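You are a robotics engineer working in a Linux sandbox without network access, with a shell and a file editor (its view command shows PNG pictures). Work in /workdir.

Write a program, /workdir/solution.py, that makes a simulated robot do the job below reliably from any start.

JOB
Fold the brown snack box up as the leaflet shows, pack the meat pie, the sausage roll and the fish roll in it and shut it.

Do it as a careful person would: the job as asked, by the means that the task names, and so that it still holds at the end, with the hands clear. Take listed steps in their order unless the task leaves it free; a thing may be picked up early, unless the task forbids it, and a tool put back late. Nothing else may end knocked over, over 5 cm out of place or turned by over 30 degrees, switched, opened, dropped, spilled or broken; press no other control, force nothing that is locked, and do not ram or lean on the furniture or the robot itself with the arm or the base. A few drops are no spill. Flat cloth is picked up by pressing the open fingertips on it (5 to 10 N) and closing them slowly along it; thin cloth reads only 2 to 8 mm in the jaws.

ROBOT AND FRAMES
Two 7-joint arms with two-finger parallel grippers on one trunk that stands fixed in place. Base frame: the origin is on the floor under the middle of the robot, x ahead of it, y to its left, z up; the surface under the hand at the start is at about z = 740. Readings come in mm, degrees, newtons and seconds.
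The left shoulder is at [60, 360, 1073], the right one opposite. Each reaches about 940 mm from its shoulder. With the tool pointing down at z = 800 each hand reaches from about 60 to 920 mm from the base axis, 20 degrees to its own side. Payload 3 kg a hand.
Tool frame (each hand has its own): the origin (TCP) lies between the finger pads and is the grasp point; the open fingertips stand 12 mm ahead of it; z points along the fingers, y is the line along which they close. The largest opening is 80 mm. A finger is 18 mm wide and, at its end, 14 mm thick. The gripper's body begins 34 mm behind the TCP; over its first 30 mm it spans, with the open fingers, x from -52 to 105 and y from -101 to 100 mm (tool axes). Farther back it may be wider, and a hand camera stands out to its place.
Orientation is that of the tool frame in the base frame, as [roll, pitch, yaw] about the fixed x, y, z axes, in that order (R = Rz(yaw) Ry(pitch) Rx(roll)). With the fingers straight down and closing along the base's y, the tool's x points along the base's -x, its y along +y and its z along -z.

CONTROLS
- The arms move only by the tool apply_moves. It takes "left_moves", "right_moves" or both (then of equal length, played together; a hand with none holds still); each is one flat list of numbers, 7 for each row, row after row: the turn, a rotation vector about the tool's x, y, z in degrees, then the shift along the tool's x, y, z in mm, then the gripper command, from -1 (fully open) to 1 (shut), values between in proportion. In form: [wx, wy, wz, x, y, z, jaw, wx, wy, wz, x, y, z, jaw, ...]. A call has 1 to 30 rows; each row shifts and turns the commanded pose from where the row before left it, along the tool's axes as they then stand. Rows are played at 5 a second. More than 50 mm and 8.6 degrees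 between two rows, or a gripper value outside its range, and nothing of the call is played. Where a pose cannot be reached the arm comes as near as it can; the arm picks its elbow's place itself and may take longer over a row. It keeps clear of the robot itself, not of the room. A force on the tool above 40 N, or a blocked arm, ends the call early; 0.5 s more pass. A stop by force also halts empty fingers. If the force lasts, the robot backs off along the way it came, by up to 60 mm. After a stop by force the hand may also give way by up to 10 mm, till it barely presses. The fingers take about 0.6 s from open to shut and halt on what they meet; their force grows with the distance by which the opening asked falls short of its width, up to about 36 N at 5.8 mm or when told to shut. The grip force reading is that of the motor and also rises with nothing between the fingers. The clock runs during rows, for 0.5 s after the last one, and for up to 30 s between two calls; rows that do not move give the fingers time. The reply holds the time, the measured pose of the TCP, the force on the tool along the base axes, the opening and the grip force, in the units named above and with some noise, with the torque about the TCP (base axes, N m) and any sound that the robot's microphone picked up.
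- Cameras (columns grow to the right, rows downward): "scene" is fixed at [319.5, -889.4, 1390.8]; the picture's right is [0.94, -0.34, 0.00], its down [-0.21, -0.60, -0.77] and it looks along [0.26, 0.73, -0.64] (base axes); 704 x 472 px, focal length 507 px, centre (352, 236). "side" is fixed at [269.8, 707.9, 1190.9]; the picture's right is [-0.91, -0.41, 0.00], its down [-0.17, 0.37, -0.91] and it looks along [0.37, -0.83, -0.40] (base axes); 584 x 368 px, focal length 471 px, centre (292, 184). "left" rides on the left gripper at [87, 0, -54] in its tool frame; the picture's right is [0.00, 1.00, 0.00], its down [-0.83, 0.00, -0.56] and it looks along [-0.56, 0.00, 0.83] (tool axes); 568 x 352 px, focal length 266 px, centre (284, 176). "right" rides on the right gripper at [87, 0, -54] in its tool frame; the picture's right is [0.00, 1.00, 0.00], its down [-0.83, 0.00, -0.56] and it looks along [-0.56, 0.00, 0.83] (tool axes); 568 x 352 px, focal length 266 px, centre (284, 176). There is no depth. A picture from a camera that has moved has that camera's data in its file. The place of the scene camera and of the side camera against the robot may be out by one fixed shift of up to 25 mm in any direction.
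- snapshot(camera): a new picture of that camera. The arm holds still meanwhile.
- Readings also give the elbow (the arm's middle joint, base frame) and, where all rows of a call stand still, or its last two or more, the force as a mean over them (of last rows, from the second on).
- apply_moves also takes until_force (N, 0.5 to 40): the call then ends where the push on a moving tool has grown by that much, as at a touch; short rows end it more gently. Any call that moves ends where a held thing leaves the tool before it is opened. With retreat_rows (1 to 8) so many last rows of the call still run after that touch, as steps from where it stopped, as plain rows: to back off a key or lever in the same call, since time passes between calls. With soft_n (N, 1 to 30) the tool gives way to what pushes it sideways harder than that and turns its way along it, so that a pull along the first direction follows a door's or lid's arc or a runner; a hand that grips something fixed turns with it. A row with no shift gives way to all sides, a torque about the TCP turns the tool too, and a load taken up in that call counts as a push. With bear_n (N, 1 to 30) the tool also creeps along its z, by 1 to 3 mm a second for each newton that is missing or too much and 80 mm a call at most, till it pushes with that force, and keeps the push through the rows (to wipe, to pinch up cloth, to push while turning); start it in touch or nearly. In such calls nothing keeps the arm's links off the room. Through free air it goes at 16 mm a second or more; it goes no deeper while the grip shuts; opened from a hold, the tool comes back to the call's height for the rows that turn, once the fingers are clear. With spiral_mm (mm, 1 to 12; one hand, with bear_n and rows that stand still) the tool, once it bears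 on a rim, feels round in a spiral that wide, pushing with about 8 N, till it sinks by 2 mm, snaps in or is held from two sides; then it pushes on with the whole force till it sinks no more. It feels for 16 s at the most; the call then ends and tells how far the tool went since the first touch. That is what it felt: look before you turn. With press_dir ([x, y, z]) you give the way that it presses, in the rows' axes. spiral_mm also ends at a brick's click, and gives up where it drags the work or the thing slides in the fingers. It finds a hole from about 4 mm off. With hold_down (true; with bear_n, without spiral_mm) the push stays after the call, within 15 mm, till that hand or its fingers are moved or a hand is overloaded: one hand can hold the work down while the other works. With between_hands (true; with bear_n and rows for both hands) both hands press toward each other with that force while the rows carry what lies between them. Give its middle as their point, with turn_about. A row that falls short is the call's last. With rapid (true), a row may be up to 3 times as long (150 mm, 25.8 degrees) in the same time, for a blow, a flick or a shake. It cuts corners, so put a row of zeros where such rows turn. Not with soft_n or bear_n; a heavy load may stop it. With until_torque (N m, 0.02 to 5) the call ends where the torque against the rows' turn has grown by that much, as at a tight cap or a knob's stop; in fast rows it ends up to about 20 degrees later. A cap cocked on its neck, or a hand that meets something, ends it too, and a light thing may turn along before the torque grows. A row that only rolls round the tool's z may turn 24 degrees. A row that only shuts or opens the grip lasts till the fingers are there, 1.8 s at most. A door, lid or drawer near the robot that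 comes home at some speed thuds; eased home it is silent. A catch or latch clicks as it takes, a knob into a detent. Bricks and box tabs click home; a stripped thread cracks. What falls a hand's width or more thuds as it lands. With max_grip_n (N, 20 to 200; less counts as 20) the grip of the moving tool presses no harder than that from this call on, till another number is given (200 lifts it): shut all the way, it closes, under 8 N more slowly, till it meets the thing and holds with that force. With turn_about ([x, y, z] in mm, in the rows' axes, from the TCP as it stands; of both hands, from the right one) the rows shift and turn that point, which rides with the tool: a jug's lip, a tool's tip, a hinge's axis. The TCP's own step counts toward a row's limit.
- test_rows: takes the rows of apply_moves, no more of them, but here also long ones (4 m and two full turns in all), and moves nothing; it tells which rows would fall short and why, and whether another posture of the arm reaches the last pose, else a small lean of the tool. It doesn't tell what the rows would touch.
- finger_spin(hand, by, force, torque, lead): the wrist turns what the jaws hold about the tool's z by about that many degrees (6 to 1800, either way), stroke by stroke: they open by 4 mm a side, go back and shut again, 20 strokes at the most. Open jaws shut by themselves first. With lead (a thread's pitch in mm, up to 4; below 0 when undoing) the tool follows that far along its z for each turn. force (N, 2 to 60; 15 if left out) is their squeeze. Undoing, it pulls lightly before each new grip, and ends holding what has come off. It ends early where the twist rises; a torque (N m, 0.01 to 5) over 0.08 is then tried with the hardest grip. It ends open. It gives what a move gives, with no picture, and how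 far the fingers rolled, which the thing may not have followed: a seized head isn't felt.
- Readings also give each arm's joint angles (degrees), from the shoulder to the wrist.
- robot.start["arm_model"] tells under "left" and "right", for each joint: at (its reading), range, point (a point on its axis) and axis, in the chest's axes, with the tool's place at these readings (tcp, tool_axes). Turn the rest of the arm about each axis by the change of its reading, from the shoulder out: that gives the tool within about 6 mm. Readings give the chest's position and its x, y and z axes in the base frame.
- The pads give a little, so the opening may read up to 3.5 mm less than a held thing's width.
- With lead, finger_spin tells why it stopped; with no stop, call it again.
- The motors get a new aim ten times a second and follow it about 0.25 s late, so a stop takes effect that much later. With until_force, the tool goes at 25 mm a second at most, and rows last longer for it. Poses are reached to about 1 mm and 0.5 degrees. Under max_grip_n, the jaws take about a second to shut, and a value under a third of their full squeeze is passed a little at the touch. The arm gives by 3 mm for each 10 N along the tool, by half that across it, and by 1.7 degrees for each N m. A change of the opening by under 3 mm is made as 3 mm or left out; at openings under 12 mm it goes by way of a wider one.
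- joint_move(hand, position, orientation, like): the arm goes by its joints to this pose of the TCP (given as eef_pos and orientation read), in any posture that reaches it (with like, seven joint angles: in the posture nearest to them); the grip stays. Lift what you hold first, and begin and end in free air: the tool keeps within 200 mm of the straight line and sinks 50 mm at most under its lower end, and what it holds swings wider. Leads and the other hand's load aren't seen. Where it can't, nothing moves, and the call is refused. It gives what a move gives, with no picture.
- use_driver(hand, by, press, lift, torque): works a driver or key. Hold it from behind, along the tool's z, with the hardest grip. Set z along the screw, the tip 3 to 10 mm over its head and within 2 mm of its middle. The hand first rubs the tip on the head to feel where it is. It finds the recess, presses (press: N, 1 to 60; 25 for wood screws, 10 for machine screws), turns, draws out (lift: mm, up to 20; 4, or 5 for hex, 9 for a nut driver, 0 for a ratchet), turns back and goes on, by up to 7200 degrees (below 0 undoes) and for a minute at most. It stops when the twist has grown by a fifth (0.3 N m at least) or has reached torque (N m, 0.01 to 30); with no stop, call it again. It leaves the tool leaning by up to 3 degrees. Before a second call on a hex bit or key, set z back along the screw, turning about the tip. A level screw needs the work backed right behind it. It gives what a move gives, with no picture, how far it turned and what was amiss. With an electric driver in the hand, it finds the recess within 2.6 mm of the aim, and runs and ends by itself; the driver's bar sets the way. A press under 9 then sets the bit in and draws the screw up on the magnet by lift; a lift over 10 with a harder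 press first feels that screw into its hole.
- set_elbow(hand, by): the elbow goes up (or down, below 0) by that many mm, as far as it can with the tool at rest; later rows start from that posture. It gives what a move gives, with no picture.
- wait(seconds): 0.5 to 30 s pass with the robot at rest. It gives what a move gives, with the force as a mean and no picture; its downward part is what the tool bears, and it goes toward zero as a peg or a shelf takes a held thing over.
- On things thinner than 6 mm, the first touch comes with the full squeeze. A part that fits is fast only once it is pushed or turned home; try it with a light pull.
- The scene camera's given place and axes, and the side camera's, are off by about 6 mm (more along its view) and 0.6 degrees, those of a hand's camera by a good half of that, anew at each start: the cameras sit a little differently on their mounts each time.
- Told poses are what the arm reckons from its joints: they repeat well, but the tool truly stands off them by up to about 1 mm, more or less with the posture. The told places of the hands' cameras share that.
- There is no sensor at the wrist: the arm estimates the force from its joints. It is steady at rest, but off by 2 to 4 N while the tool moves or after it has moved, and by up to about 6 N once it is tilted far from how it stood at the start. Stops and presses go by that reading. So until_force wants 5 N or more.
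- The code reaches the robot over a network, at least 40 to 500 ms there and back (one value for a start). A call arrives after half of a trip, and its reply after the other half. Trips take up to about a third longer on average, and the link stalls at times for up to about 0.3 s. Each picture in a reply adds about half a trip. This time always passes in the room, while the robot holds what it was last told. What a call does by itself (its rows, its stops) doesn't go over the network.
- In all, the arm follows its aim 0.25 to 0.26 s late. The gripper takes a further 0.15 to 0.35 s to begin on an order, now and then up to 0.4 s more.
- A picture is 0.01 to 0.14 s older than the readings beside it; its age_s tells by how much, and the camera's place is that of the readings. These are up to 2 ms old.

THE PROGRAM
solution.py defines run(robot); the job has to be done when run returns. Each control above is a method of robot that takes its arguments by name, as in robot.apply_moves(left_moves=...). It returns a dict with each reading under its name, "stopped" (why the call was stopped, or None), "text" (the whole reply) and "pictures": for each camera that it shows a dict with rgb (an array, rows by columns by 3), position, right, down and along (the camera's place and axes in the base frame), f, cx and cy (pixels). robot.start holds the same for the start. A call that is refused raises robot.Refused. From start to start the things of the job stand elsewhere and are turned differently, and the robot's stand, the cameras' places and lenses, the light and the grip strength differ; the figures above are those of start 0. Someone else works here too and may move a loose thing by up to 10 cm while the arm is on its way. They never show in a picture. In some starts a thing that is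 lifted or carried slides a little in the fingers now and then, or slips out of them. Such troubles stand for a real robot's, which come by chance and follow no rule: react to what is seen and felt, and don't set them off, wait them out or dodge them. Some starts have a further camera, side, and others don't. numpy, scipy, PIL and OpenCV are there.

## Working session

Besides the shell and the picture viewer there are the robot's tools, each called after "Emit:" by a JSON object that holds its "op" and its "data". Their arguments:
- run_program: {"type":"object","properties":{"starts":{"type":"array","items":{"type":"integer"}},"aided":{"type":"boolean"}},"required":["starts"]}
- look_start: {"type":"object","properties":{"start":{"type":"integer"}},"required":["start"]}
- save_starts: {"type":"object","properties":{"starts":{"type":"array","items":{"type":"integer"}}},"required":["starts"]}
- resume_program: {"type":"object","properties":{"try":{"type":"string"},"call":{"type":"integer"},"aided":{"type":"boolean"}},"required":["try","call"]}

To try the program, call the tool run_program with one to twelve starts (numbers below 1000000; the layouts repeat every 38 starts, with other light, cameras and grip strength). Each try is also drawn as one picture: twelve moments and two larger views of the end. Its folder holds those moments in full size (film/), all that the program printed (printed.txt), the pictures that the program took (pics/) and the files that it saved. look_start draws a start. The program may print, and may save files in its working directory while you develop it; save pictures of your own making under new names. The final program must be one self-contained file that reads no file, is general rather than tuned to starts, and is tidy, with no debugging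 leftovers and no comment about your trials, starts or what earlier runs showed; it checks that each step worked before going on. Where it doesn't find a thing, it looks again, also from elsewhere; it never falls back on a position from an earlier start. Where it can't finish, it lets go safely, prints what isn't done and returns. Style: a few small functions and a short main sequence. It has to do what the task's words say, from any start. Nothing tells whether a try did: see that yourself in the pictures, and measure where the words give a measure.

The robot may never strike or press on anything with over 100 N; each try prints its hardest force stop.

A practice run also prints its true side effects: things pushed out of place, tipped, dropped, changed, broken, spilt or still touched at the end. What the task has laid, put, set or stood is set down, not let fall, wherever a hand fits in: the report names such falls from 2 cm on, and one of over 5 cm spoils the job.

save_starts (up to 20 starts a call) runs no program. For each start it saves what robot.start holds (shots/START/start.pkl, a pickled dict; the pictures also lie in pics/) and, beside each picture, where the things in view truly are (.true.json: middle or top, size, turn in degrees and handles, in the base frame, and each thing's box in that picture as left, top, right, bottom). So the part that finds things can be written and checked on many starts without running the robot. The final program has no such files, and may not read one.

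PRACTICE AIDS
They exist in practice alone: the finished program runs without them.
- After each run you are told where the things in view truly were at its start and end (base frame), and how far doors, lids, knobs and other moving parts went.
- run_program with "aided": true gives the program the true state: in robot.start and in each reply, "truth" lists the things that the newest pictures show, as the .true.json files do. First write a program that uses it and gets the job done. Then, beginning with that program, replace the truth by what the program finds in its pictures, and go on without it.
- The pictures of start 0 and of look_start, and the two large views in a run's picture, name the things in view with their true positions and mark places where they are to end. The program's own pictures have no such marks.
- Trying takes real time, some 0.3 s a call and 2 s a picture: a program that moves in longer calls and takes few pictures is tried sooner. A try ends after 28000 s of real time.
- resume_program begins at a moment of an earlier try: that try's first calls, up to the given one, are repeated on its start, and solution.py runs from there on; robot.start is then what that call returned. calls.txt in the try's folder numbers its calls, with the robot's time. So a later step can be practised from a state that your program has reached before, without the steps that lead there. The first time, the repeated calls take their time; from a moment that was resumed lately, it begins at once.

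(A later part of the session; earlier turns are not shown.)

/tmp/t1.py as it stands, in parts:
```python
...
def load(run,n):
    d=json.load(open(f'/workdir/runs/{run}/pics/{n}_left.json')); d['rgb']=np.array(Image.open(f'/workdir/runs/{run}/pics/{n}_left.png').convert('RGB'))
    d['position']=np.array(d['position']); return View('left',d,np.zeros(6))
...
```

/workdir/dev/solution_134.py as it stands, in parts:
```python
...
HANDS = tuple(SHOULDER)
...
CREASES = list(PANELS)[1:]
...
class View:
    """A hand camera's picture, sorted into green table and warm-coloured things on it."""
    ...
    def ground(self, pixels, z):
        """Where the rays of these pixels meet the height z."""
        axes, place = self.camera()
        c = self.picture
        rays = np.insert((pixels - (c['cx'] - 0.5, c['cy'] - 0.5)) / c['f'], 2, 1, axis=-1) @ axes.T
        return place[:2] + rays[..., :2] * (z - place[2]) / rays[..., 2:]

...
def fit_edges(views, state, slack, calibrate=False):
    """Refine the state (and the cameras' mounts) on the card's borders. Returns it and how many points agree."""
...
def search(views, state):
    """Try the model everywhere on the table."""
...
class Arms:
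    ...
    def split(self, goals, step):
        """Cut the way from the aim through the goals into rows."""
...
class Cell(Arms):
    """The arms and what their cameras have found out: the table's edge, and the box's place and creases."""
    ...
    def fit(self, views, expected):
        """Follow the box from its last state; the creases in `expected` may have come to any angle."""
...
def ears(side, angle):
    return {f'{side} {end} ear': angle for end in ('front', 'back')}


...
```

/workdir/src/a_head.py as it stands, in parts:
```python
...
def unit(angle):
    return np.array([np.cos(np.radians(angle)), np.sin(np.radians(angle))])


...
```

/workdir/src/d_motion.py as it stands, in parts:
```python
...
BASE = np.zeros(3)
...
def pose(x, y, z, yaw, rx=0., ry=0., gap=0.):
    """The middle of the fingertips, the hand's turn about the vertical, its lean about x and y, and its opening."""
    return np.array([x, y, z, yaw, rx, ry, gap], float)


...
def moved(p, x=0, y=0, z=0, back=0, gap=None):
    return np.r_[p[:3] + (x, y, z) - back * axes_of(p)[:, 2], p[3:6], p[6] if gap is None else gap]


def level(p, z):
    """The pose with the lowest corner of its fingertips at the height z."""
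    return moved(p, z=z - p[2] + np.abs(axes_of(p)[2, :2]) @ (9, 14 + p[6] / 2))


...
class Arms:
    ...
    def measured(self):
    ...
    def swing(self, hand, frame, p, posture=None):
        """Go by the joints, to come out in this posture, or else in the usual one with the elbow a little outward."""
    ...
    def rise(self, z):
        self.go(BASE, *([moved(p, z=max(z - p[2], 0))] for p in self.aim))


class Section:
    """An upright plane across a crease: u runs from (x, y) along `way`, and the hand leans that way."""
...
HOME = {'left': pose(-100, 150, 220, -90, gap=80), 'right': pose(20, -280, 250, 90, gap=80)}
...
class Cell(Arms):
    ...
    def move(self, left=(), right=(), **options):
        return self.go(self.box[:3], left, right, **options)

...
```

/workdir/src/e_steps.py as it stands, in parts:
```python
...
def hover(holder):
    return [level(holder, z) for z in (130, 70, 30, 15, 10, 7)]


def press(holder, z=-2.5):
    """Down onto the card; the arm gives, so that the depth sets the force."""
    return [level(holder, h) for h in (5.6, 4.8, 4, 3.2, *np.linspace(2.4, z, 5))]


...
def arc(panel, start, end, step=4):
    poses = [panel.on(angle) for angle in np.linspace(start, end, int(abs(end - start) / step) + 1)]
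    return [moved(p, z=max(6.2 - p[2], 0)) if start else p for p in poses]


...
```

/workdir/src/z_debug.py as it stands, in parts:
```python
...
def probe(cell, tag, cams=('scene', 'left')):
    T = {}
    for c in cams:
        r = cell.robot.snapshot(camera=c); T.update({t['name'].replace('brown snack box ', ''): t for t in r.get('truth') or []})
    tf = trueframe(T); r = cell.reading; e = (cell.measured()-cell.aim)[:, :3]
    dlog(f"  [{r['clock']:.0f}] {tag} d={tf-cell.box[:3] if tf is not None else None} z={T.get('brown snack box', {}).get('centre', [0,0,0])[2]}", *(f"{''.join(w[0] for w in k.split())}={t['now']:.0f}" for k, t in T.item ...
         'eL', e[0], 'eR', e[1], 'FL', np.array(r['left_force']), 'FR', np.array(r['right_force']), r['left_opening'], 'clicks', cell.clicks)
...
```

View /workdir/dev/t.png

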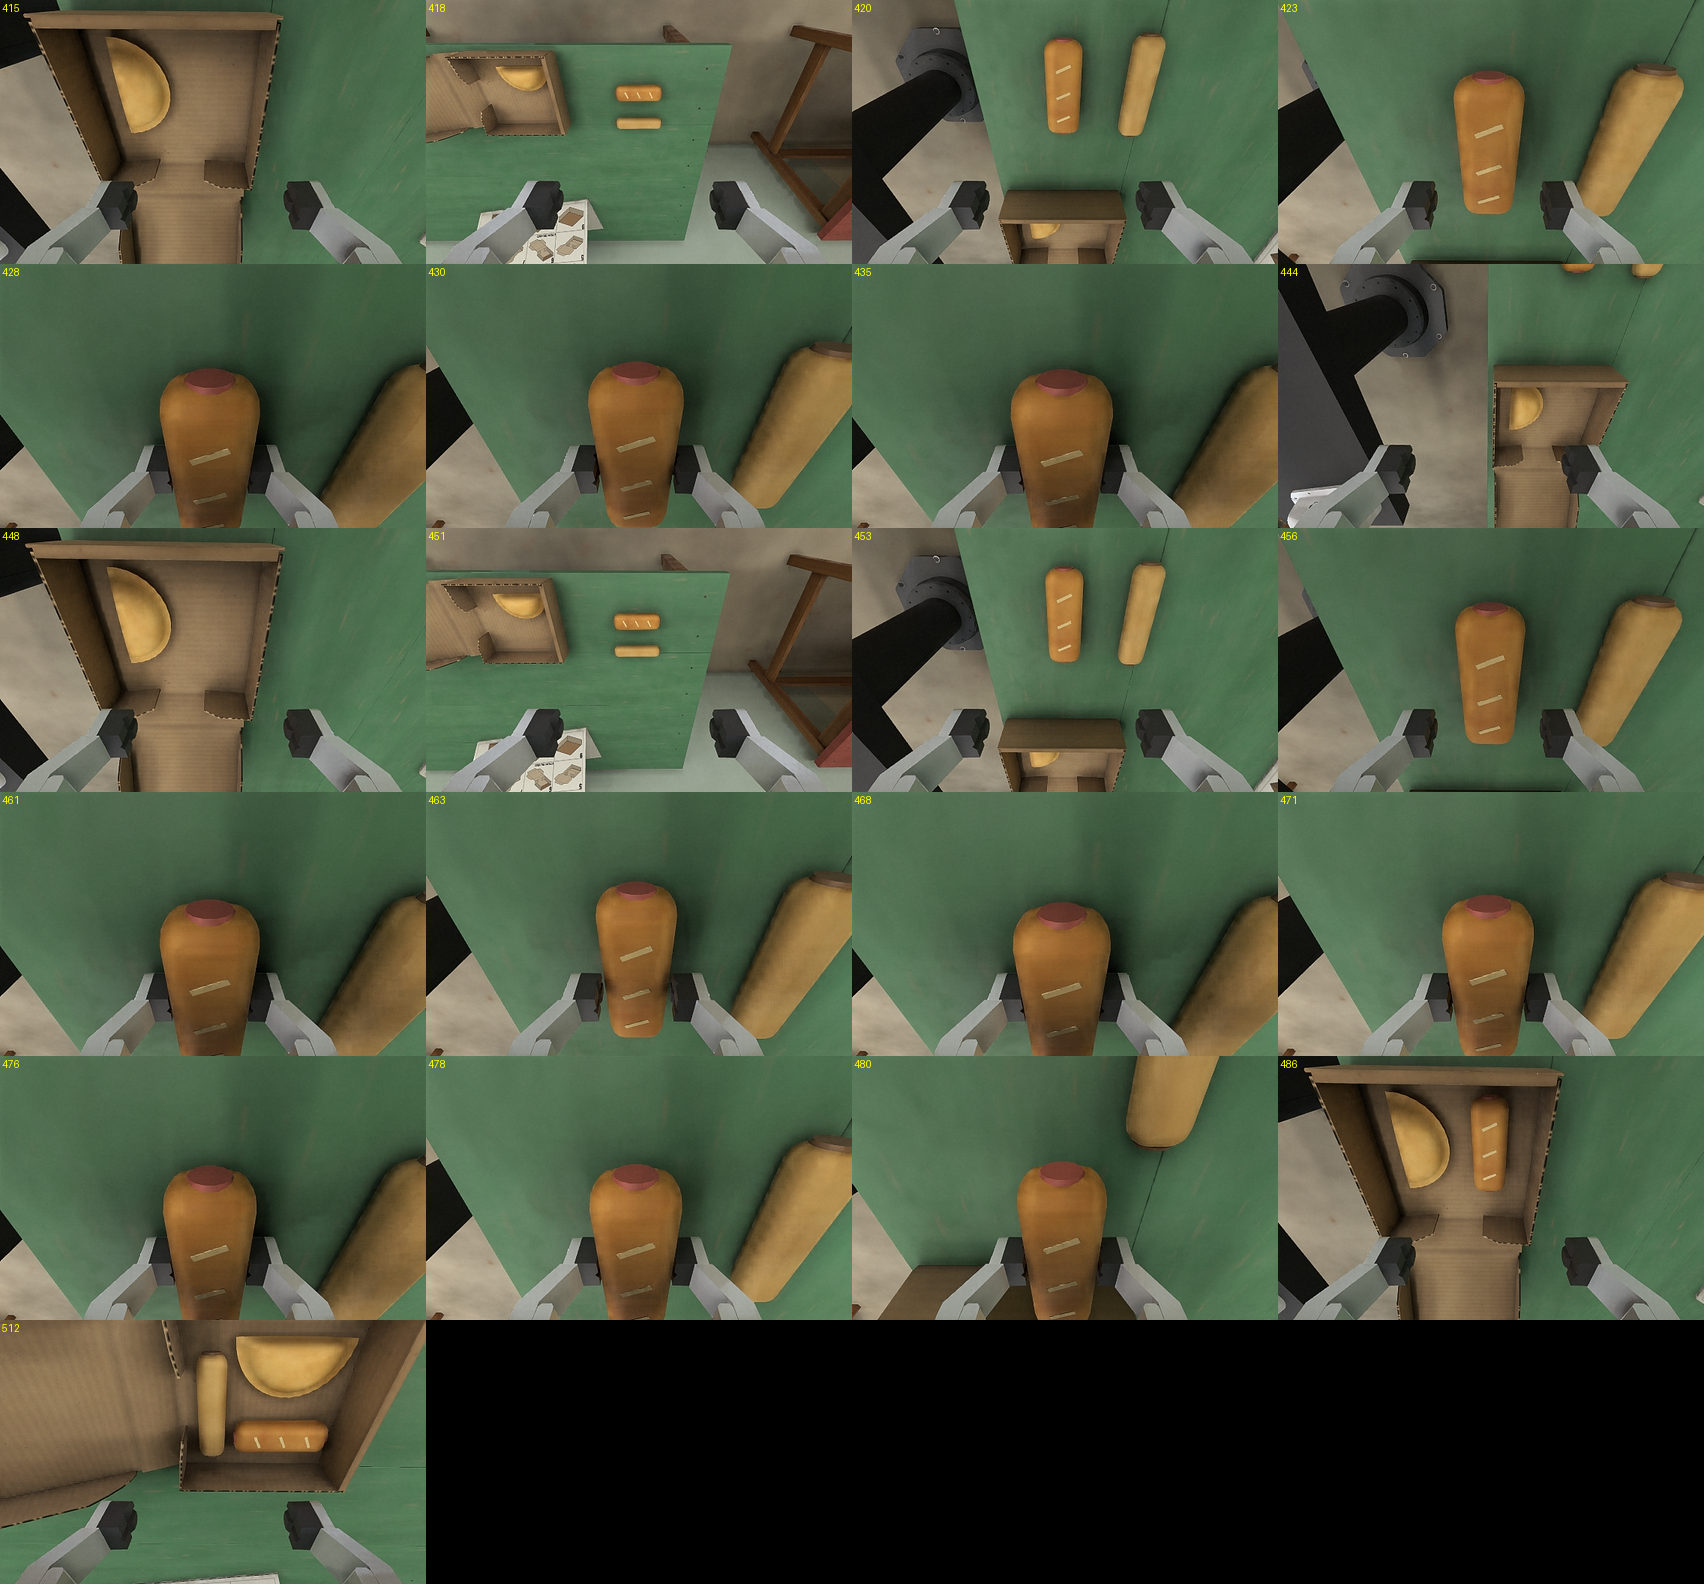

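```bash
cd /workdir; ls runs/134_start120/pics | grep png | awk '{printf "%s ", $0}'; echo; sed -n 60,175p runs/134_start120/calls.txt | tr '\n' ';'; ls runs/134_start120/film
```

```text
000_left.png 000_right.png 000_scene.png 000_side.png 005_left.png 006_right.png 011_left.png 012_right.png 018_left.png 019_right.png 024_left.png 025_right.png 029_left.png 031_left.png 035_left.png 041_left.png 043_left.png 051_left.png 054_left.png 057_left.png 061_left.png 064_left.png 068_left.png 070_left.png 074_left.png 077_left.png 085_left.png 087_left.png 094_left.png 097_left.png 103_left.png 105_left.png 114_left.png 123_left.png 124_right.png 134_left.png 135_right.png 144_left.png 145_right.png 156_left.png 157_right.png 168_left.png 169_right.png 180_left.png 181_right.png 188_left.png 189_right.png 198_left.png 199_right.png 207_left.png 208_right.png 218_left.png 219_right.png 238_left.png 239_right.png 258_left.png 259_right.png 268_left.png 269_right.png 278_left.png 279_right.png 303_left.png 304_right.png 311_left.png 312_right.png 323_left.png 324_right.png 336_left.png 337_right.png 344_left.png 345_right.png 360_left.png 361_right.png 369_left.png 370_right.png 383_left.png 384_right.png 396_left.png 397_right.png 403_left.png 404_right.png 407_left.png 410_left.png 412_left.png 414_left.png 417_left.png 421_left.png 423_left.png 425_left.png 432_left.png 435_left.png 438_left.png 440_left.png 442_left.png 445_left.png 450_left.png 452_left.png 454_left.png 461_left.png 464_left.png 467_left.png 469_left.png 472_left.png 477_left.png 479_left.png 484_left.png 486_left.png 488_left.png 495_left.png 500_left.png 501_right.png 518_left.png 519_right.png 
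60 89.3 s snapshot;61 91.9 s apply_moves;62 92.0 s snapshot;63 96.2 s apply_moves;64 98.4 s apply_moves;65 100.4 s apply_moves;66 101.3 s apply_moves;67 104.5 s apply_moves;68 104.6 s snapshot;69 108.1 s apply_moves;70 108.1 s snapshot;71 114.8 s apply_moves;72 119.6 s apply_moves;73 120.7 s apply_moves;74 124.3 s apply_moves;75 124.3 s snapshot;76 125.7 s apply_moves;77 127.3 s apply_moves;78 127.3 s snapshot;79 129.8 s apply_moves;80 130.8 s apply_moves;81 132.1 s apply_moves;82 133.4 s apply_moves;83 133.5 s snapshot;84 136.1 s apply_moves;85 136.2 s snapshot;86 140.4 s apply_moves;87 142.6 s apply_moves;88 143.3 s apply_moves;89 145.3 s apply_moves;90 146.3 s apply_moves;91 149.4 s apply_moves;92 149.5 s snapshot;93 155.8 s apply_moves;94 157.0 s apply_moves;95 163.6 s apply_moves;96 164.5 s apply_moves;97 165.8 s apply_moves;98 169.0 s apply_moves;99 170.5 s joint_move;100 170.6 s snapshot;101 170.7 s snapshot;102 175.0 s apply_moves;103 176.2 s apply_moves;104 181.5 s apply_moves;105 182.5 s apply_moves;106 183.7 s apply_moves;107 187.0 s apply_moves;108 188.1 s joint_move;109 188.2 s snapshot;110 188.3 s snapshot;111 192.5 s apply_moves;112 193.8 s apply_moves;113 196.9 s apply_moves;114 197.8 s apply_moves;115 199.0 s apply_moves;116 202.4 s apply_moves;117 203.7 s joint_move;118 203.7 s snapshot;119 203.8 s snapshot;120 208.7 s apply_moves;121 211.0 s apply_moves;122 217.6 s apply_moves;123 224.2 s apply_moves;124 225.6 s apply_moves;125 228.9 s apply_moves;126 230.4 s apply_moves;127 233.6 s apply_moves;128 233.6 s snapshot;129 233.7 s snapshot;130 238.5 s apply_moves;131 240.9 s apply_moves;132 247.6 s apply_moves;133 254.2 s apply_moves;134 255.6 s apply_moves;135 258.9 s apply_moves;136 260.3 s apply_moves;137 263.5 s apply_moves;138 263.5 s snapshot;139 263.6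 s snapshot;140 268.4 s apply_moves;141 270.8 s apply_moves;142 277.4 s apply_moves;143 284.0 s apply_moves;144 285.3 s apply_moves;145 288.7 s apply_moves;146 290.1 s apply_moves;147 293.2 s apply_moves;148 293.3 s snapshot;149 293.4 s snapshot;150 297.6 s apply_moves;151 299.1 s apply_moves;152 301.1 s apply_moves;153 301.9 s apply_moves;154 303.4 s apply_moves;155 303.5 s snapshot;156 303.6 s snapshot;157 307.5 s apply_moves;158 309.8 s apply_moves;159 316.4 s apply_moves;160 322.0 s apply_moves;161 323.1 s apply_moves;162 325.4 s apply_moves;163 326.3 s joint_move;164 326.3 s snapshot;165 326.4 s snapshot;166 331.3 s apply_moves;167 333.7 s apply_moves;168 340.3 s apply_moves;169 345.9 s apply_moves;170 347.1 s apply_moves;171 350.2 s apply_moves;172 350.3 s snapshot;173 350.4 s snapshot;174 355.1 s apply_moves;175 357.5 s apply_moves;00_0s.png
01_35s.png
02_74s.png
03_115s.png
04_175s.png
05_254s.png
06_316s.png
07_440s.png
08_605s.png
09_750s.png
10_881s.png
11_992s.png
```

```bash
cd /workdir; cat src/z_debug*; cat mk.py; grep -l "near side" runs/*/printed.txt | xargs grep -c "Could not fold up the near side" | grep -v ":0"; echo; grep -c "Could not" runs/12[4-9]_*/printed.txt runs/13*/printed.txt | grep -v ":0"; echo;  grep -h "Could not" runs/12[4-9]_*/printed.txt runs/13*/printed.txt | sed 's/[0-9-]\+ degrees//' | cut -c1-110 | sort | uniq -c | sort -rn
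```

```text
# ================= DEBUG
import pickle, time
np.set_printoptions(precision=1, suppress=True, linewidth=170)
TN = {'near side': 'right side', 'far side': 'left side', 'front wall': 'front wall', 'back wall': 'back wall', 'lid': 'lid', 'flap': 'lid flap',
      'near wing': 'right lid wing', 'far wing': 'left lid wing', 'near front ear': 'right front ear', 'far front ear': 'left front ear',
      'near back ear': 'right back ear', 'far back ear': 'left back ear'}
LOG = []; TRUTH = {}; LOGF = open('log.txt', 'w')
def dlog(*a): print(*a, file=LOGF, flush=True)
def trueframe(T):
    if 'brown snack box' not in T: return None
    A = [(0, 0)]; B = [T['brown snack box']['centre'][:2]]
    for k, v in {'back wall': (0, -96.5), 'front wall': (0, 96.5), 'right side': (-91.5, 0), 'left side': (91.5, 0)}.items():
        if k in T: A.append(v); B.append(T[k]['pivot'][:2])
    A = np.array(A, float); B = np.array(B, float); a = A-A.mean(0); b = B-B.mean(0)
    th = np.degrees(np.arctan2((a[:, 0]*b[:, 1]-a[:, 1]*b[:, 0]).sum(), (a*b).sum())) if len(A) > 1 else T['brown snack box']['yaw'] % 360-180
    return np.r_[B.mean(0)-turn(z=th)[:2, :2] @ A.mean(0), th]
def _view(self, hand):
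    r = self.robot.snapshot(camera=hand); T = {t['name'].replace('brown snack box ', ''): t for t in r.get('truth') or []}
    TRUTH.update(T); LOG.append(dict(hand=hand, picture=r['pictures'][hand], truth=T, box=self.box.copy(), mount=self.mounts[hand].copy(), clock=self.reading['clock'], step=STEP[0], aim=self.aim.copy()))
    return View(hand, r['pictures'][hand], self.mounts[hand])
Cell.view = _view
def report(cell, tag):
    tf = trueframe(TRUTH); o = []
    for c in CREASES:
        t = TRUTH.get(TN.get(c), {}).get('now')
        if c == 'inner wall' and 'wall top' in TRUTH and c in TRUTH: t = TRUTH['wall top']['now']+TRUTH[c]['now']
        if abs(cell.angle(c)) > 2 or abs(t or 0) > 2: o.append(''.join(w[0] for w in c.split())+('l' if c in ('flap', 'front wall') else '')+f'={cell.angle(c):.0f}/'+(f'{t:.0f}' if t is not None else '?'))
    dlog(f"  [{cell.reading['clock']:.0f}] {tag} {cell.box[:3]} err {cell.box[:3]-tf if tf is not None else None} n={SUP[0]}", *o, 'q3', *(int(cell.reading[h+'_joint angles'][2]) for h in HANDS))
SUP = [0]; STEP = ['']; _fe = fit_edges
def fit_edges(*a):
    r = _fe(*a); SUP[0] = r[1]; return r
_look = Cell.look
def look(self, expected=None):
    TRUTH.clear(); _look(self, expected); report(self, 'look')
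Cell.look = look
_play = Arms.play; NC = [0]
def play(self, path, **guard):
    s = _play(self, path, **guard); r = self.reading
    extra = [l for l in r['text'].split('\n') if not l.startswith(('clock', 'left_', 'right_', 'chest', 'stops so')) and 'joints allow' not in l]
    e = (self.measured()-path[-1])[:, :3]; I = lambda v: ','.join(str(int(round(x))) for x in v); B = self.box[:3]
    loc = lambda p: in_base(moved(p, *-B[:2]), (0, 0, -B[2]))
    if extra or np.abs(e).max() > 7.5 or VERBOSE: dlog(f"    [{r['clock']:.1f}]", *(f"{h[0].upper()} {I(loc(path[-1][k]))} e {I(e[k])} F {I(r[h+'_force'])} {r[h+'_opening']}/{r[h+'_finger_force']:.0f} q {I(np.array(r[h+'_joint angles'])[[0,2,4,6]])} |" for k, h in enumerate(HANDS)), *extra)
    return s
Arms.play = play
_sight = sight
def sight(cell, place):
    TRUTH.clear(); k, p = _sight(cell, place); t = TRUTH.get(k)
    dlog(f"  [{cell.reading['clock']:.0f}] sight z={cell.aim[0,2]:.0f} {k} {p} off {offset(place, p)}", t and f"err {placed(p[:2]-t['centre'][:2], (0,0,-cell.aim[0,3]))} {(p[2]-t['yaw']+90)%180-90:.0f}")
    return k, p
_bj = pastry_end; BJ = []
def pastry_end(cell):
    TRUTH.clear(); r = _bj(cell); LOG[-1]['bj'] = True
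    t = min((t for k, t in TRUTH.items() if k in PASTRIES), key=lambda t: np.linalg.norm(t['centre'][:2]-cell.aim[0, :2]), default=None)
    if cell.aim[0, 2] > 12: dlog(f"    hold {cell.aim[0,6]:.1f}", cell.reading['left_opening'], cell.reading['left_finger_force'], f"moved {r-BJ[-1]:.1f} of {BJ[-1]:.0f}", t and (t['name'], round(t['centre'][2]-LASTZ[0], 1)))
    else:
        dlog(f"    shut {cell.aim[0,6]:.1f}", cell.reading['left_opening'], cell.reading['left_finger_force'])
        if t: LASTZ[0] = t['centre'][2]
    BJ.append(r); return r
LASTZ = [0]
_attempt = attempt
def attempt(cell, name, action, expected):
    STEP[0] = name; dlog(f"[{cell.reading['clock']:.0f}] {name}")
    def once(c):
        TRIES[0] += 1
        if TRIES[0] > MAXTRIES: raise SystemExit
        try: action(c)
        except (Failed, c.robot.Refused) as e: dlog('  FAILED', e); raise
    TRIES = [0]
    ok = _attempt(cell, name, once, expected)
    if action is survey: report(cell, 'survey'); dlog('  edge', cell.edge, cell.mounts)
    STATES.append((name, cell.reading['clock'], cell.box.copy(), cell.edge, {h: m.copy() for h, m in cell.mounts.items()}, cell.aim.copy()))
    if name == LAST: raise SystemExit
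    return ok
def probe(cell, tag, cams=('scene', 'left')):
    T = {}
    for c in cams:
        r = cell.robot.snapshot(camera=c); T.update({t['name'].replace('brown snack box ', ''): t for t in r.get('truth') or []})
    tf = trueframe(T); r = cell.reading; e = (cell.measured()-cell.aim)[:, :3]
    dlog(f"  [{r['clock']:.0f}] {tag} d={tf-cell.box[:3] if tf is not None else None} z={T.get('brown snack box', {}).get('centre', [0,0,0])[2]}", *(f"{''.join(w[0] for w in k.split())}={t['now']:.0f}" for k, t in T.items() if abs(t.get('now', 0)) > 2),
         'eL', e[0], 'eR', e[1], 'FL', np.array(r['left_force']), 'FR', np.array(r['right_force']), r['left_opening'], 'clicks', cell.clicks)
STATES = []; _run = run
def run(robot):
    try:
        if RESUME:
            cell = Cell(robot); name, _, cell.box, cell.edge, cell.mounts, cell.aim = min(RESUME, key=lambda r: abs(r[1]-robot.start['clock']))
            names = [s[0] for s in STEPS]
            for step in STEPS[names.index(name)+1:]:
                if not attempt(cell, *step): break
        else: _run(robot)
    except SystemExit: pass
    finally: pickle.dump((LOG, STATES), open('log.pkl', 'wb'))
import sys,glob,pickle,numpy as np
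# usage: mk.py [final] [last=STEP] [tries=N] [verbose=1] [resume=RUNDIR:STEP]
opt=dict(a.split('=',1) if '=' in a else (a,1) for a in sys.argv[1:])
src=''.join(open(f).read() for f in sorted(glob.glob('/workdir/src/[a-y]*.py')))
if 'final' not in opt:
    res='None'
    if 'resume' in opt:
        ds,st=opt['resume'].split(':'); res='['
        for d in ds.split(','):
            d=glob.glob(f'/workdir/runs/{d}*')[0]
            S=[s for s in pickle.load(open(d+'/log.pkl','rb'))[1] if st in s[0]][0]
            res+=f"({S[0]!r},{S[1]},np.array({S[2].tolist()}),{float(S[3])},{{h:np.array(m) for h,m in {({h:m.tolist() for h,m in S[4].items()})}.items()}},np.array({S[5].tolist()})),"
            calls=[l.split() for l in open(d+'/calls.txt') if l[0].isdigit()]
            k=max(i for i,c in enumerate(calls) if float(c[1])<=S[1]+0.06 and c[3]!='snapshot')
            print('try',d.split('/')[-1],'call',calls[k][0])
        res+=']'
    last=[l.split("'")[1] for l in src.split('\n') if l.startswith("    ('") and opt.get('last','@') in l]
    src+=open('/workdir/src/z_debug.py').read()+f"\nLAST={last[0] if last else None!r}; MAXTRIES={opt.get('tries',3)}; VERBOSE={opt.get('verbose',0)}; RESUME={res}\n"
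    if 'extra' in opt: src+=open(opt['extra']).read()
open('/workdir/solution.py','w').write(src); compile(src,'solution.py','exec'); print(len(src.split('\n')),'lines')
runs/082_start18/printed.txt:1
runs/086_start22/printed.txt:2
runs/134_start120/printed.txt:2

runs/124_start60/printed.txt:1
runs/125_start77/printed.txt:4
runs/125_start78/printed.txt:4
runs/125_start82/printed.txt:4
runs/125_start84/printed.txt:4
runs/125_start85/printed.txt:1
runs/125_start88/printed.txt:4
runs/128_start89/printed.txt:1
runs/129_start104/printed.txt:4
runs/129_start107/printed.txt:1
runs/131_start104/printed.txt:1
runs/134_start111/printed.txt:1
runs/134_start120/printed.txt:2
runs/134_start130/printed.txt:1
runs/134_start142/printed.txt:1

      9 Could not pack the sausage roll: something is in the way beside the sausage roll.
      4 Could not clear the table: hand out of reach, approached as far as the arm can: row 2 (row 2: the arm is stret
      4 Could not clear the table: a pastry is still in the way.
      3 Could not roll the inner wall over: the tabs do not click in.
      3 Could not pack the sausage roll: something lies where the sausage roll has to go.
      3 Could not pack the meat pie: the meat pie has slipped.
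      2 Could not fold up the near side: the near side stands at .
      2 Could not clear the table: the sausage roll does not stay in the fingers.
      2 Could not clear the table: the fish roll does not stay in the fingers.
      1 Could not pack the sausage roll: stopped in row 7 (left hand): the force on the tool passed its limit at 40 N 
      1 Could not clear the table: hand out of reach, approached as far as the arm can: row 15 (row 15: the arm is str
```

```bash
cd /workdir; python - <<'E'
from PIL import Image, ImageDraw
import json
names=['024_left','025_right','123_left','124_right','134_left','135_right','144_left','145_right','156_left','157_right','168_left','169_right','180_left','181_right']
ims=[]
for n in names:
    im=Image.open(f'runs/134_start120/pics/{n}.png').convert('RGB')
    j=json.load(open(f'runs/134_start120/pics/{n}.json'))
    print(n, j.get('position'), [round(v,2) for v in j.get('along')])
    im=im.resize((426,264),Image.LANCZOS); ImageDraw.Draw(im).text((2,2),n,fill=(255,255,0)); ims.append(im)
for f in ['04_175s','05_254s']:
    ims.append(Image.open(f'runs/134_start120/film/{f}.png').convert('RGB').resize((426,264),Image.LANCZOS))
W=Image.new('RGB',(426*4,264*4))
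for i,im in enumerate(ims): W.paste(im,((i%4)*426,(i//4)*264))
W.save('dev/t.png')
E
```

```text
024_left [569.5, 13.4, 1025.4] [-0.0, -0.56, -0.83]
025_right [569.5, -518.8, 1024.8] [0.0, 0.56, -0.83]
123_left [554.5, 58.8, 1025.2] [-0.04, -0.56, -0.83]
124_right [634.4, -549.9, 1055.5] [0.04, 0.56, -0.82]
134_left [549.9, 136.0, 1024.9] [-0.1, -0.55, -0.83]
135_right [560.8, -478.4, 1055.0] [0.1, 0.55, -0.83]
144_left [490.1, 132.8, 1025.8] [-0.05, -0.55, -0.83]
145_right [552.8, -478.0, 1054.7] [0.06, 0.56, -0.83]
156_left [456.7, 128.2, 1024.6] [-0.02, -0.57, -0.82]
157_right [556.3, -479.0, 1055.2] [0.01, 0.56, -0.83]
168_left [456.0, 127.4, 1024.0] [-0.02, -0.56, -0.83]
169_right [558.1, -479.0, 1055.3] [0.01, 0.56, -0.83]
180_left [455.3, 127.1, 1024.0] [-0.01, -0.57, -0.82]
181_right [560.7, -479.1, 1055.3] [0.01, 0.56, -0.83]
```

View /workdir/dev/t.png

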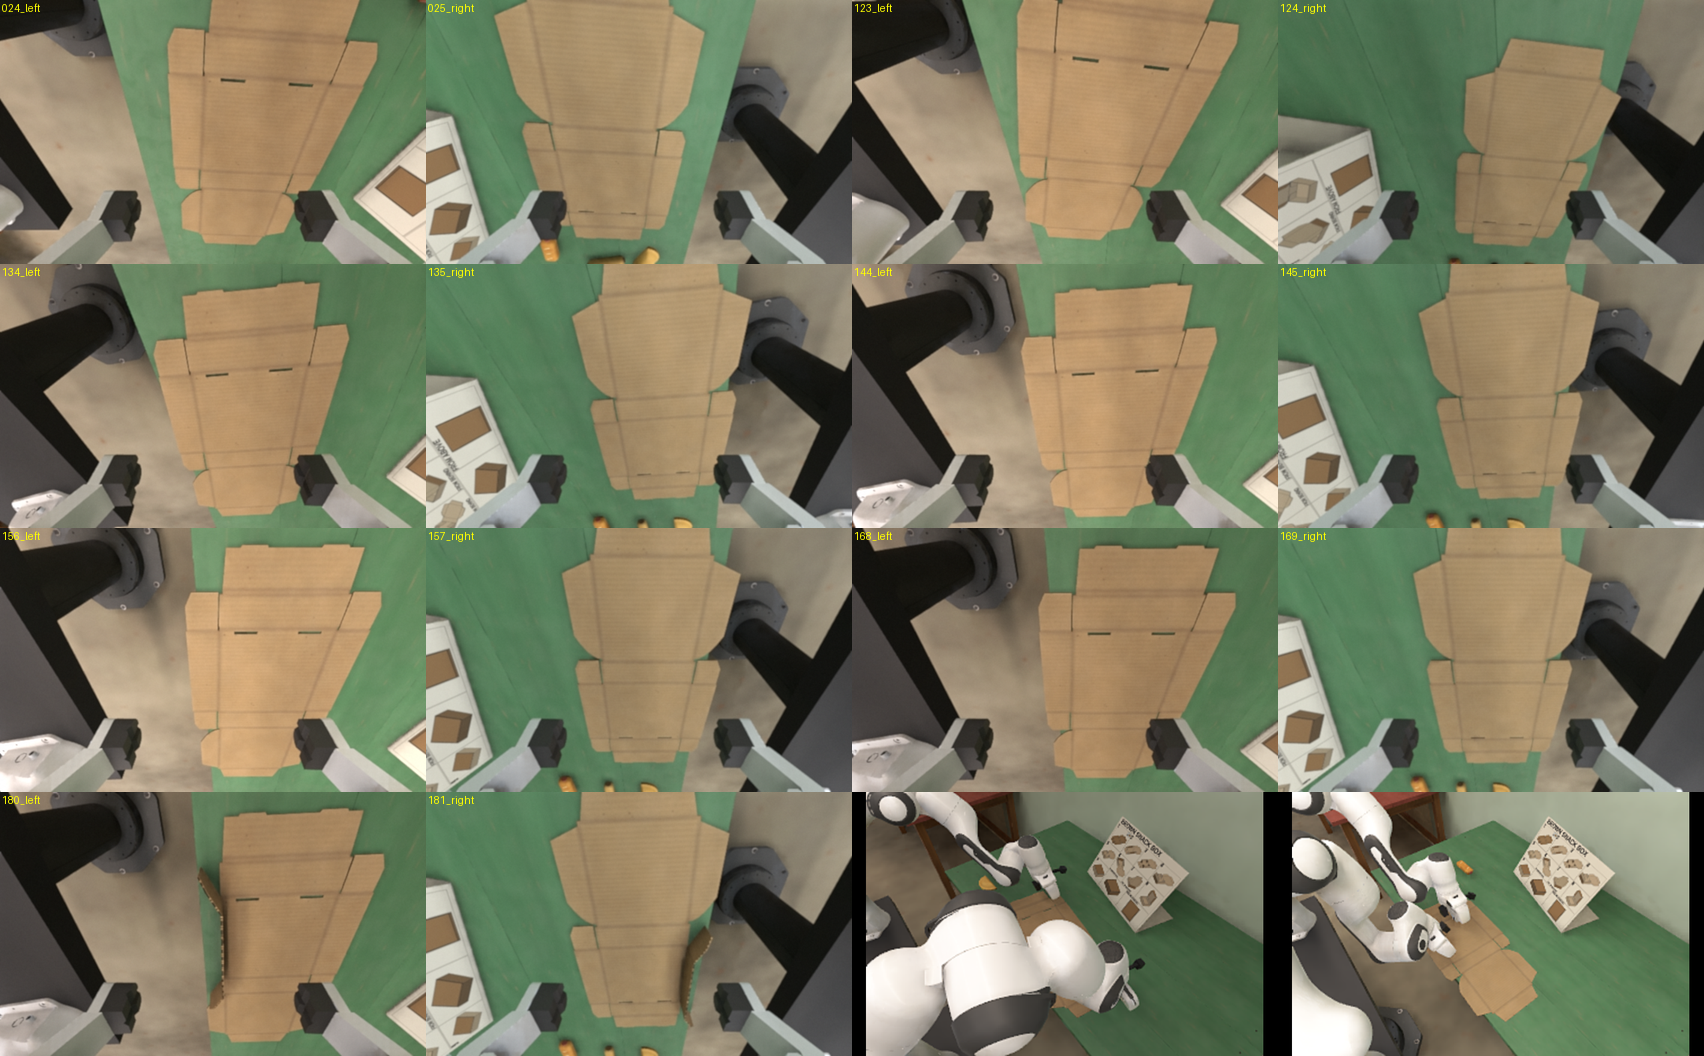

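```bash
cd /workdir; cat > dev/replay120.py <<'E'
import json, numpy as np, pickle
from PIL import Image
exec(open('/workdir/dev/solution_134.py').read())
np.set_printoptions(precision=1, suppress=True, linewidth=170)
D='/workdir/runs/134_start120/pics/'
mounts={h:np.zeros(6) for h in HANDS}
def V(n):
    j=json.load(open(D+n+'.json')); p={k:(np.array(v,float) if isinstance(v,list) else v) for k,v in j.items()}
    p['rgb']=np.array(Image.open(D+n+'.png').convert('RGB')); h=n.split('_')[1]
    return View(h,p,mounts[h])
print(json.load(open(D+'005_left.json')))
views=[V(n) for n in ('005_left','006_right')]
state=search(views,np.zeros(3+len(CREASES)))
views+=[V(n) for n in ('011_left','012_right','018_left','019_right','024_left','025_right')]
slack=np.r_[50,50,20,np.full(len(CREASES),0.05)]
for c in (False,True,True): state,s=fit_edges(views,state,slack,c)
edge=min(np.percentile(v.ground(np.argwhere(v.green)[:, ::-1], 0)[:, 0], 0.1) for v in views[-2:])
print(state[:3],s,edge,mounts)
class C: pass
c=C(); c.box=state; S={}
for a,b,e in (('123_left','124_right',{}),('134_left','135_right',{}),('144_left','145_right',{}),('156_left','157_right',{'near side': 89, **ears('near', -32)}),('168_left','169_right',{'near side': 89, **ears('near', -32)}),('180_left','181_right',{'near side': 89, **ears('near', -32)})):
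    c.box,s=Cell.fit(c,[V(a),V(b)],e); print(a,c.box,s); S[a]=c.box.copy()
pickle.dump((S,edge,mounts),open('/workdir/dev/r120.pkl','wb'))
E
python dev/replay120.py
```

```text
{'position': [322.5, 230.4, 1184.7], 'right': [-0.0002, 1.0, 0.0014], 'down': [0.8275, -0.0006, 0.5615], 'along': [0.5615, 0.0012, -0.8275], 'f': 265.7, 'cx': 284.0, 'cy': 176.0, 'age_s': 0.049}
[ 639.3 -183.9   -3.9] 1195 428.0514797051228 {'left': array([-2.2,  1.3,  1. , -0.2, -0.1, -0.1]), 'right': array([-0.3, -0.2, -1.8,  0.1, -0. , -0.2])}
123_left [ 607.3 -115.3  -10.4   -0.2   -0.2   -0.1   -0.    -0.1   -0.2   -0.1   -0.2   -0.    -0.    -0.     0.1   -0.1] 354
134_left [ 568.5 -111.8   -5.4   -0.1   -0.2   -0.1   -0.1   -0.2   -0.2   -0.1   -0.3    0.    -0.2    0.     0.1    0. ] 266
144_left [ 549.2 -112.5   -2.2    0.    -0.3   -0.1   -0.2   -0.2   -0.2   -0.1   -0.4    0.    -0.4    0.1    0.2    0.1] 247
156_left [ 549.5 -112.6   -2.     0.1   -0.3    0.    -0.1   -0.3   -2.5   -0.1    0.6    1.2   -0.4    0.1    0.2    0.2] 250
168_left [ 550.5 -112.7   -1.8    0.5   -0.2   -0.    -0.2   -0.4    2.6   -0.1   -1.    -0.3   -0.7    0.2    0.4    0.3] 248
180_left [ 556.5 -114.2    0.9    0.3   -0.4    0.1   -0.3   -0.5   88.6   -0.1  -27.9  -30.4    0.8    0.4    0.9    0.4] 322
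```

```bash
cd /workdir; python - <<'E'
import pickle
S,edge,m=pickle.load(open('/workdir/dev/r120.pkl','rb'))
open('/workdir/dev/x120.py','w').write(f'''
def run(robot):
    cell=Cell(robot); cell.box=np.array({S['144_left'].tolist()}); cell.edge={float(edge)}
    cell.mounts={{h:np.array(v) for h,v in { {h:v.tolist() for h,v in m.items()} }.items()}}
    cell.aim[:,3]=(-92,88); cell.aim=cell.measured()
    probe(cell,'start',('scene','left','right'))
    side, holder = Section(-91.5, 5, 180, 0, 53.2), pose(30, 75, 0, -180, rx=-12)
    way = arc(side, 0, 168)
    outside = moved(way[0], *22 * unit(side.way))
    cell.move(hover(holder), [level(outside, 130)] + [moved(outside, z=z) for z in (50, 20, 8, 3, 0)])
    probe(cell,'outside',('scene','right'))
    cell.move(press(holder, -3))
    probe(cell,'pressed',('scene','right'))
    for a,b in ((0,1),(1,3),(3,6),(6,10)):
        cell.move(right=way[a:b], step=6)
        probe(cell,f'sweep {{4*(b-1)}}',('scene','right'))
    print(open('log.txt').read())
''')
E
python mk.py verbose=1 extra=dev/x120.py
```

```text
1336 lines
```

Emit:
{"op": "resume_program", "data": {"try": "134_start120", "call": 119, "aided": true}}

```text
start 120: the program ran to its end; ended at 217 s after 21 calls; force stops 0; side effects: snack box is still touched; picture: runs/135_start120/film.png
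truly, at the start (base frame, mm): brown snack box middle [640.0, -184.0, 741.0], turned 176.0 degrees; meat pie middle [544.0, 131.0, 753.0], turned 65.0 degrees; brown snack box inside top [640.0, -186.0, 743.0], turned 176.0 degrees; sausage roll middle [818.0, 57.0, 753.0], turned -96.0 degrees; fish roll middle [671.0, 144.0, 752.0], turned 16.0 degrees; brown snack box right side middle [523.0, -176.0, 741.0], turned to 0.0 degrees (shut 90.0, open 0.0); brown snack box right back ear middle [514.0, -298.0, 741.0], turned to 0.0 degrees (shut 90.0, open 0.0); brown snack box back wall middle [632.0, -307.0, 741.0], turned to -0.0 degrees (shut 90.0, open 0.0); brown snack box right front ear middle [531.0, -54.0, 741.0], turned to -0.0 degrees (shut 90.0, open 0.0); brown snack box right lid wing middle [515.0, -421.0, 741.0], turned to 0.0 degrees (shut 90.0, open 0.0); brown snack box lid middle [623.0, -425.0, 741.0], turned to 0.0 degrees (shut 90.0, open 0.0); brown snack box front wall middle [649.0, -61.0, 741.0], turned to -0.0 degrees (shut 90.0, open 0.0); brown snack box wall top middle [651.0, -31.0, 741.0], turned to -0.0 degrees (shut 90.0, open 0.0); brown snack box inner wall middle [653.0, -2.0, 741.0], turned to -0.0 degrees (shut 90.0, open 0.0); brown snack box left side middle [758.0, -193.0, 741.0], turned to 0.0 degrees (shut 90.0, open 0.0); brown snack box left back ear middle [749.0, -315.0, 741.0], turned to 0.0 degrees (shut 90.0, open 0.0)
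truly, at the end (base frame, mm): brown snack box middle [550.0, -113.0, 741.0], turned 178.0 degrees; meat pie middle [544.0, 277.0, 753.0], turned 90.0 degrees; brown snack box inside top [550.0, -114.0, 743.0], turned 178.0 degrees; sausage roll middle [808.0, 215.0, 753.0], turned -90.0 degrees; fish roll middle [676.0, 262.0, 752.0], turned -90.0 degrees; brown snack box right side middle [432.0, -108.0, 742.0], turned to 0.3 degrees (shut 90.0, open 0.0); brown snack box front wall middle [555.0, 11.0, 742.0], turned to 0.0 degrees (shut 90.0, open 0.0); brown snack box wall top middle [557.0, 41.0, 742.0], turned to -0.1 degrees (shut 90.0, open 0.0); brown snack box left front ear middle [673.0, 5.0, 742.0], turned to 0.0 degrees (shut 90.0, open 0.0); brown snack box inner wall middle [558.0, 70.0, 742.0], turned to 0.1 degrees (shut 90.0, open 0.0); brown snack box left side middle [668.0, -117.0, 742.0], turned to 0.0 degrees (shut 90.0, open 0.0); brown snack box right front ear middle [437.0, 15.0, 742.0], turned to 0.0 degrees (shut 90.0, open 0.0); brown snack box right back ear middle [428.0, -230.0, 742.0], turned to 0.0 degrees (shut 90.0, open 0.0); brown snack box back wall middle [545.0, -236.0, 741.0], turned to 0.0 degrees (shut 90.0, open 0.0); brown snack box left back ear middle [663.0, -240.0, 742.0], turned to 0.0 degrees (shut 90.0, open 0.0); brown snack box right lid wing middle [433.0, -353.0, 742.0], turned to 0.0 degrees (shut 90.0, open 0.0)
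truly, parts that move: brown snack box right side turns from 90 (shut) to 0 (open) degrees: 0 at the start, 0 to 0.3 on the way, 0.3 at the end; brown snack box right back ear turns from 90 (shut) to 0 (open) degrees: 0 at the start, 0 to 0 on the way, 0 at the end; brown snack box back wall turns from 90 (shut) to 0 (open) degrees: -0 at the start, -0 to -0 on the way, 0 at the end; brown snack box right front ear turns from 90 (shut) to 0 (open) degrees: -0 at the start, -0 to -0 on the way, 0 at the end; brown snack box right lid wing turns from 90 (shut) to 0 (open) degrees: 0 at the start, 0 to 0 on the way, 0 at the end; brown snack box lid turns from 90 (shut) to 0 (open) degrees: 0 at the start, 0 to 0 on the way, -0 at the end; brown snack box front wall turns from 90 (shut) to 0 (open) degrees: -0 at the start, -0 to -0 on the way, 0 at the end; brown snack box wall top turns from 90 (shut) to 0 (open) degrees: -0 at the start, -0.1 to -0 on the way, -0.1 at the end
  [204] start d=[ 0.9  0.3 -0.3] z=742.0 eL [0. 0. 0.] eR [0. 0. 0.] FL [-1.6  0.5  0.6] FR [-0.2  0.3  0.6] 79.5 clicks 0
    [208.6] L 30,75,10,-180,-12,0,0 e 1,-2,1 F -1,1,1 0.0/16 q 7,29,-24,-135 | R -171,5,-13,0,0,-25,0 e -3,-1,1 F 0,1,0 0.0/24 q -96,151,13,51 |
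  [209] outside d=[ 0.8  0.3 -0.3] z=742.0 eL [ 0.5 -1.8  1.2] eR [-3.2 -0.6  1.5] FL [-1.   1.4  1. ] FR [-0.5  0.6 -0.4] 0.0 clicks 0
    [211.1] L 30,75,0,-180,-12,0,0 e 0,-2,5 F -3,5,9 0.0/17 q 7,29,-25,-134 | R -171,5,-13,0,0,-25,0 e -3,-1,2 F 0,0,0 0.0/24 q -97,151,13,51 |
  [211] pressed d=[ 0.8  0.1 -0.1] z=741.0 eL [ 0.5 -2.1  4.6] eR [-3.3 -0.7  1.7] FL [-2.6  4.6  9.2] FR [-0.5  0.5 -0.4] 0.0 clicks 0
    [212.7] L 30,75,0,-180,-12,0,0 e 0,-2,5 F -3,5,10 0.0/16 q 7,29,-25,-134 | R -149,5,-13,0,0,-25,0 e -3,-1,1 F -1,0,2 0.0/24 q -100,151,11,50 |
  [213] sweep 0 d=[ 0.8  0.1 -0.1] z=741.0 eL [ 0.5 -2.1  4.6] eR [-3.3 -0.7  0.9] FL [-3.1  4.8  9.7] FR [-0.6 -0.2  1.7] 0.0 clicks 0
    [214.0] L 30,75,0,-180,-12,0,0 e 0,-2,5 F -3,5,10 0.0/17 q 7,29,-25,-134 | R -148,5,-5,0,0,-25,0 e -3,0,2 F 0,1,-2 0.0/24 q -99,150,11,50 |
  [214] sweep 8 d=[ 0.8  0.1 -0.1] z=741.0 eL [ 0.5 -2.2  4.7] eR [-3.  -0.2  1.7] FL [-3.   4.8  9.5] FR [-0.4  0.8 -1.6] 0.0 clicks 0
    [215.4] L 30,75,0,-180,-12,0,0 e 1,-2,5 F -2,4,9 0.0/16 q 8,29,-25,-134 | R -146,5,5,0,0,-25,0 e -3,-1,1 F 0,1,1 0.0/24 q -98,148,11,49 |
  [215] sweep 20 d=[ 1.   0.1 -0.1] z=741.0 eL [ 0.7 -2.3  4.7] eR [-3.2 -1.   1.3] FL [-2.2  4.1  9. ] FR [0.3 1.1 1. ] 0.0 clicks 0
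    [216.9] L 30,75,0,-180,-12,0,0 e 1,-2,5 F -2,4,9 0.0/17 q 8,29,-25,-134 | R -139,5,19,0,0,-25,0 e -3,-1,2 F -1,1,-2 0.0/24 q -96,146,11,47 |
  [217] sweep 36 d=[ 1.  -0.1 -0.1] z=741.0 eL [ 0.8 -2.3  4.7] eR [-3.  -1.3  1.6] FL [-2.1  4.1  8.9] FR [-0.7  1.  -1.9] 0.0 clicks 0
```

```bash
cd /workdir; python - <<'E'
import pickle
S,edge,m=pickle.load(open('/workdir/dev/r120.pkl','rb'))
open('/workdir/dev/x120.py','w').write(f'''
def run(robot):
    np.set_printoptions(precision=2)
    cell=Cell(robot); cell.box=np.array({S['144_left'].tolist()}); cell.edge={float(edge)}
    cell.aim[:,3]=(-92,88); cell.aim=cell.measured()
    def err(tag): 
        e=(cell.measured()-cell.aim)[:,:6]; print(tag,'L',e[0],'R',e[1], cell.reading['right_joint angles'])
    side, holder = Section(-91.5, 5, 180, 0, 53.2), pose(30, 75, 0, -180, rx=-12)
    way = arc(side, 0, 168)
    outside = moved(way[0], *22 * unit(side.way))
    def trip(tag):
        cell.move(hover(holder)[:3], [level(outside, 130)]); err(tag+' high')
        cell.move(right=[moved(outside, z=z) for z in (50, 20, 8, 3, 0)]); err(tag+' outside')
        cell.rise(130); cell.move([HOME['left']]*2,[HOME['right']]*2); err(tag+' home')
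    trip('as is')
    for k,hand in enumerate(HANDS):
        keep=cell.aim.copy(); cell.swing(hand, BASE, cell.aim[k].copy()); print(cell.reading['text'][:0], 'swing', hand, (cell.aim-keep)[:,:6]); cell.aim=keep
    print(cell.reading['text'])
    trip('requested')
    for k,hand in enumerate(HANDS):
        keep=cell.aim.copy(); cell.swing(hand, BASE, cell.aim[k].copy()); print('swing', hand, (cell.aim-keep)[:,:6])
    trip('measured')
''')
E
python mk.py extra=dev/x120.py
```

```text
1341 lines
```

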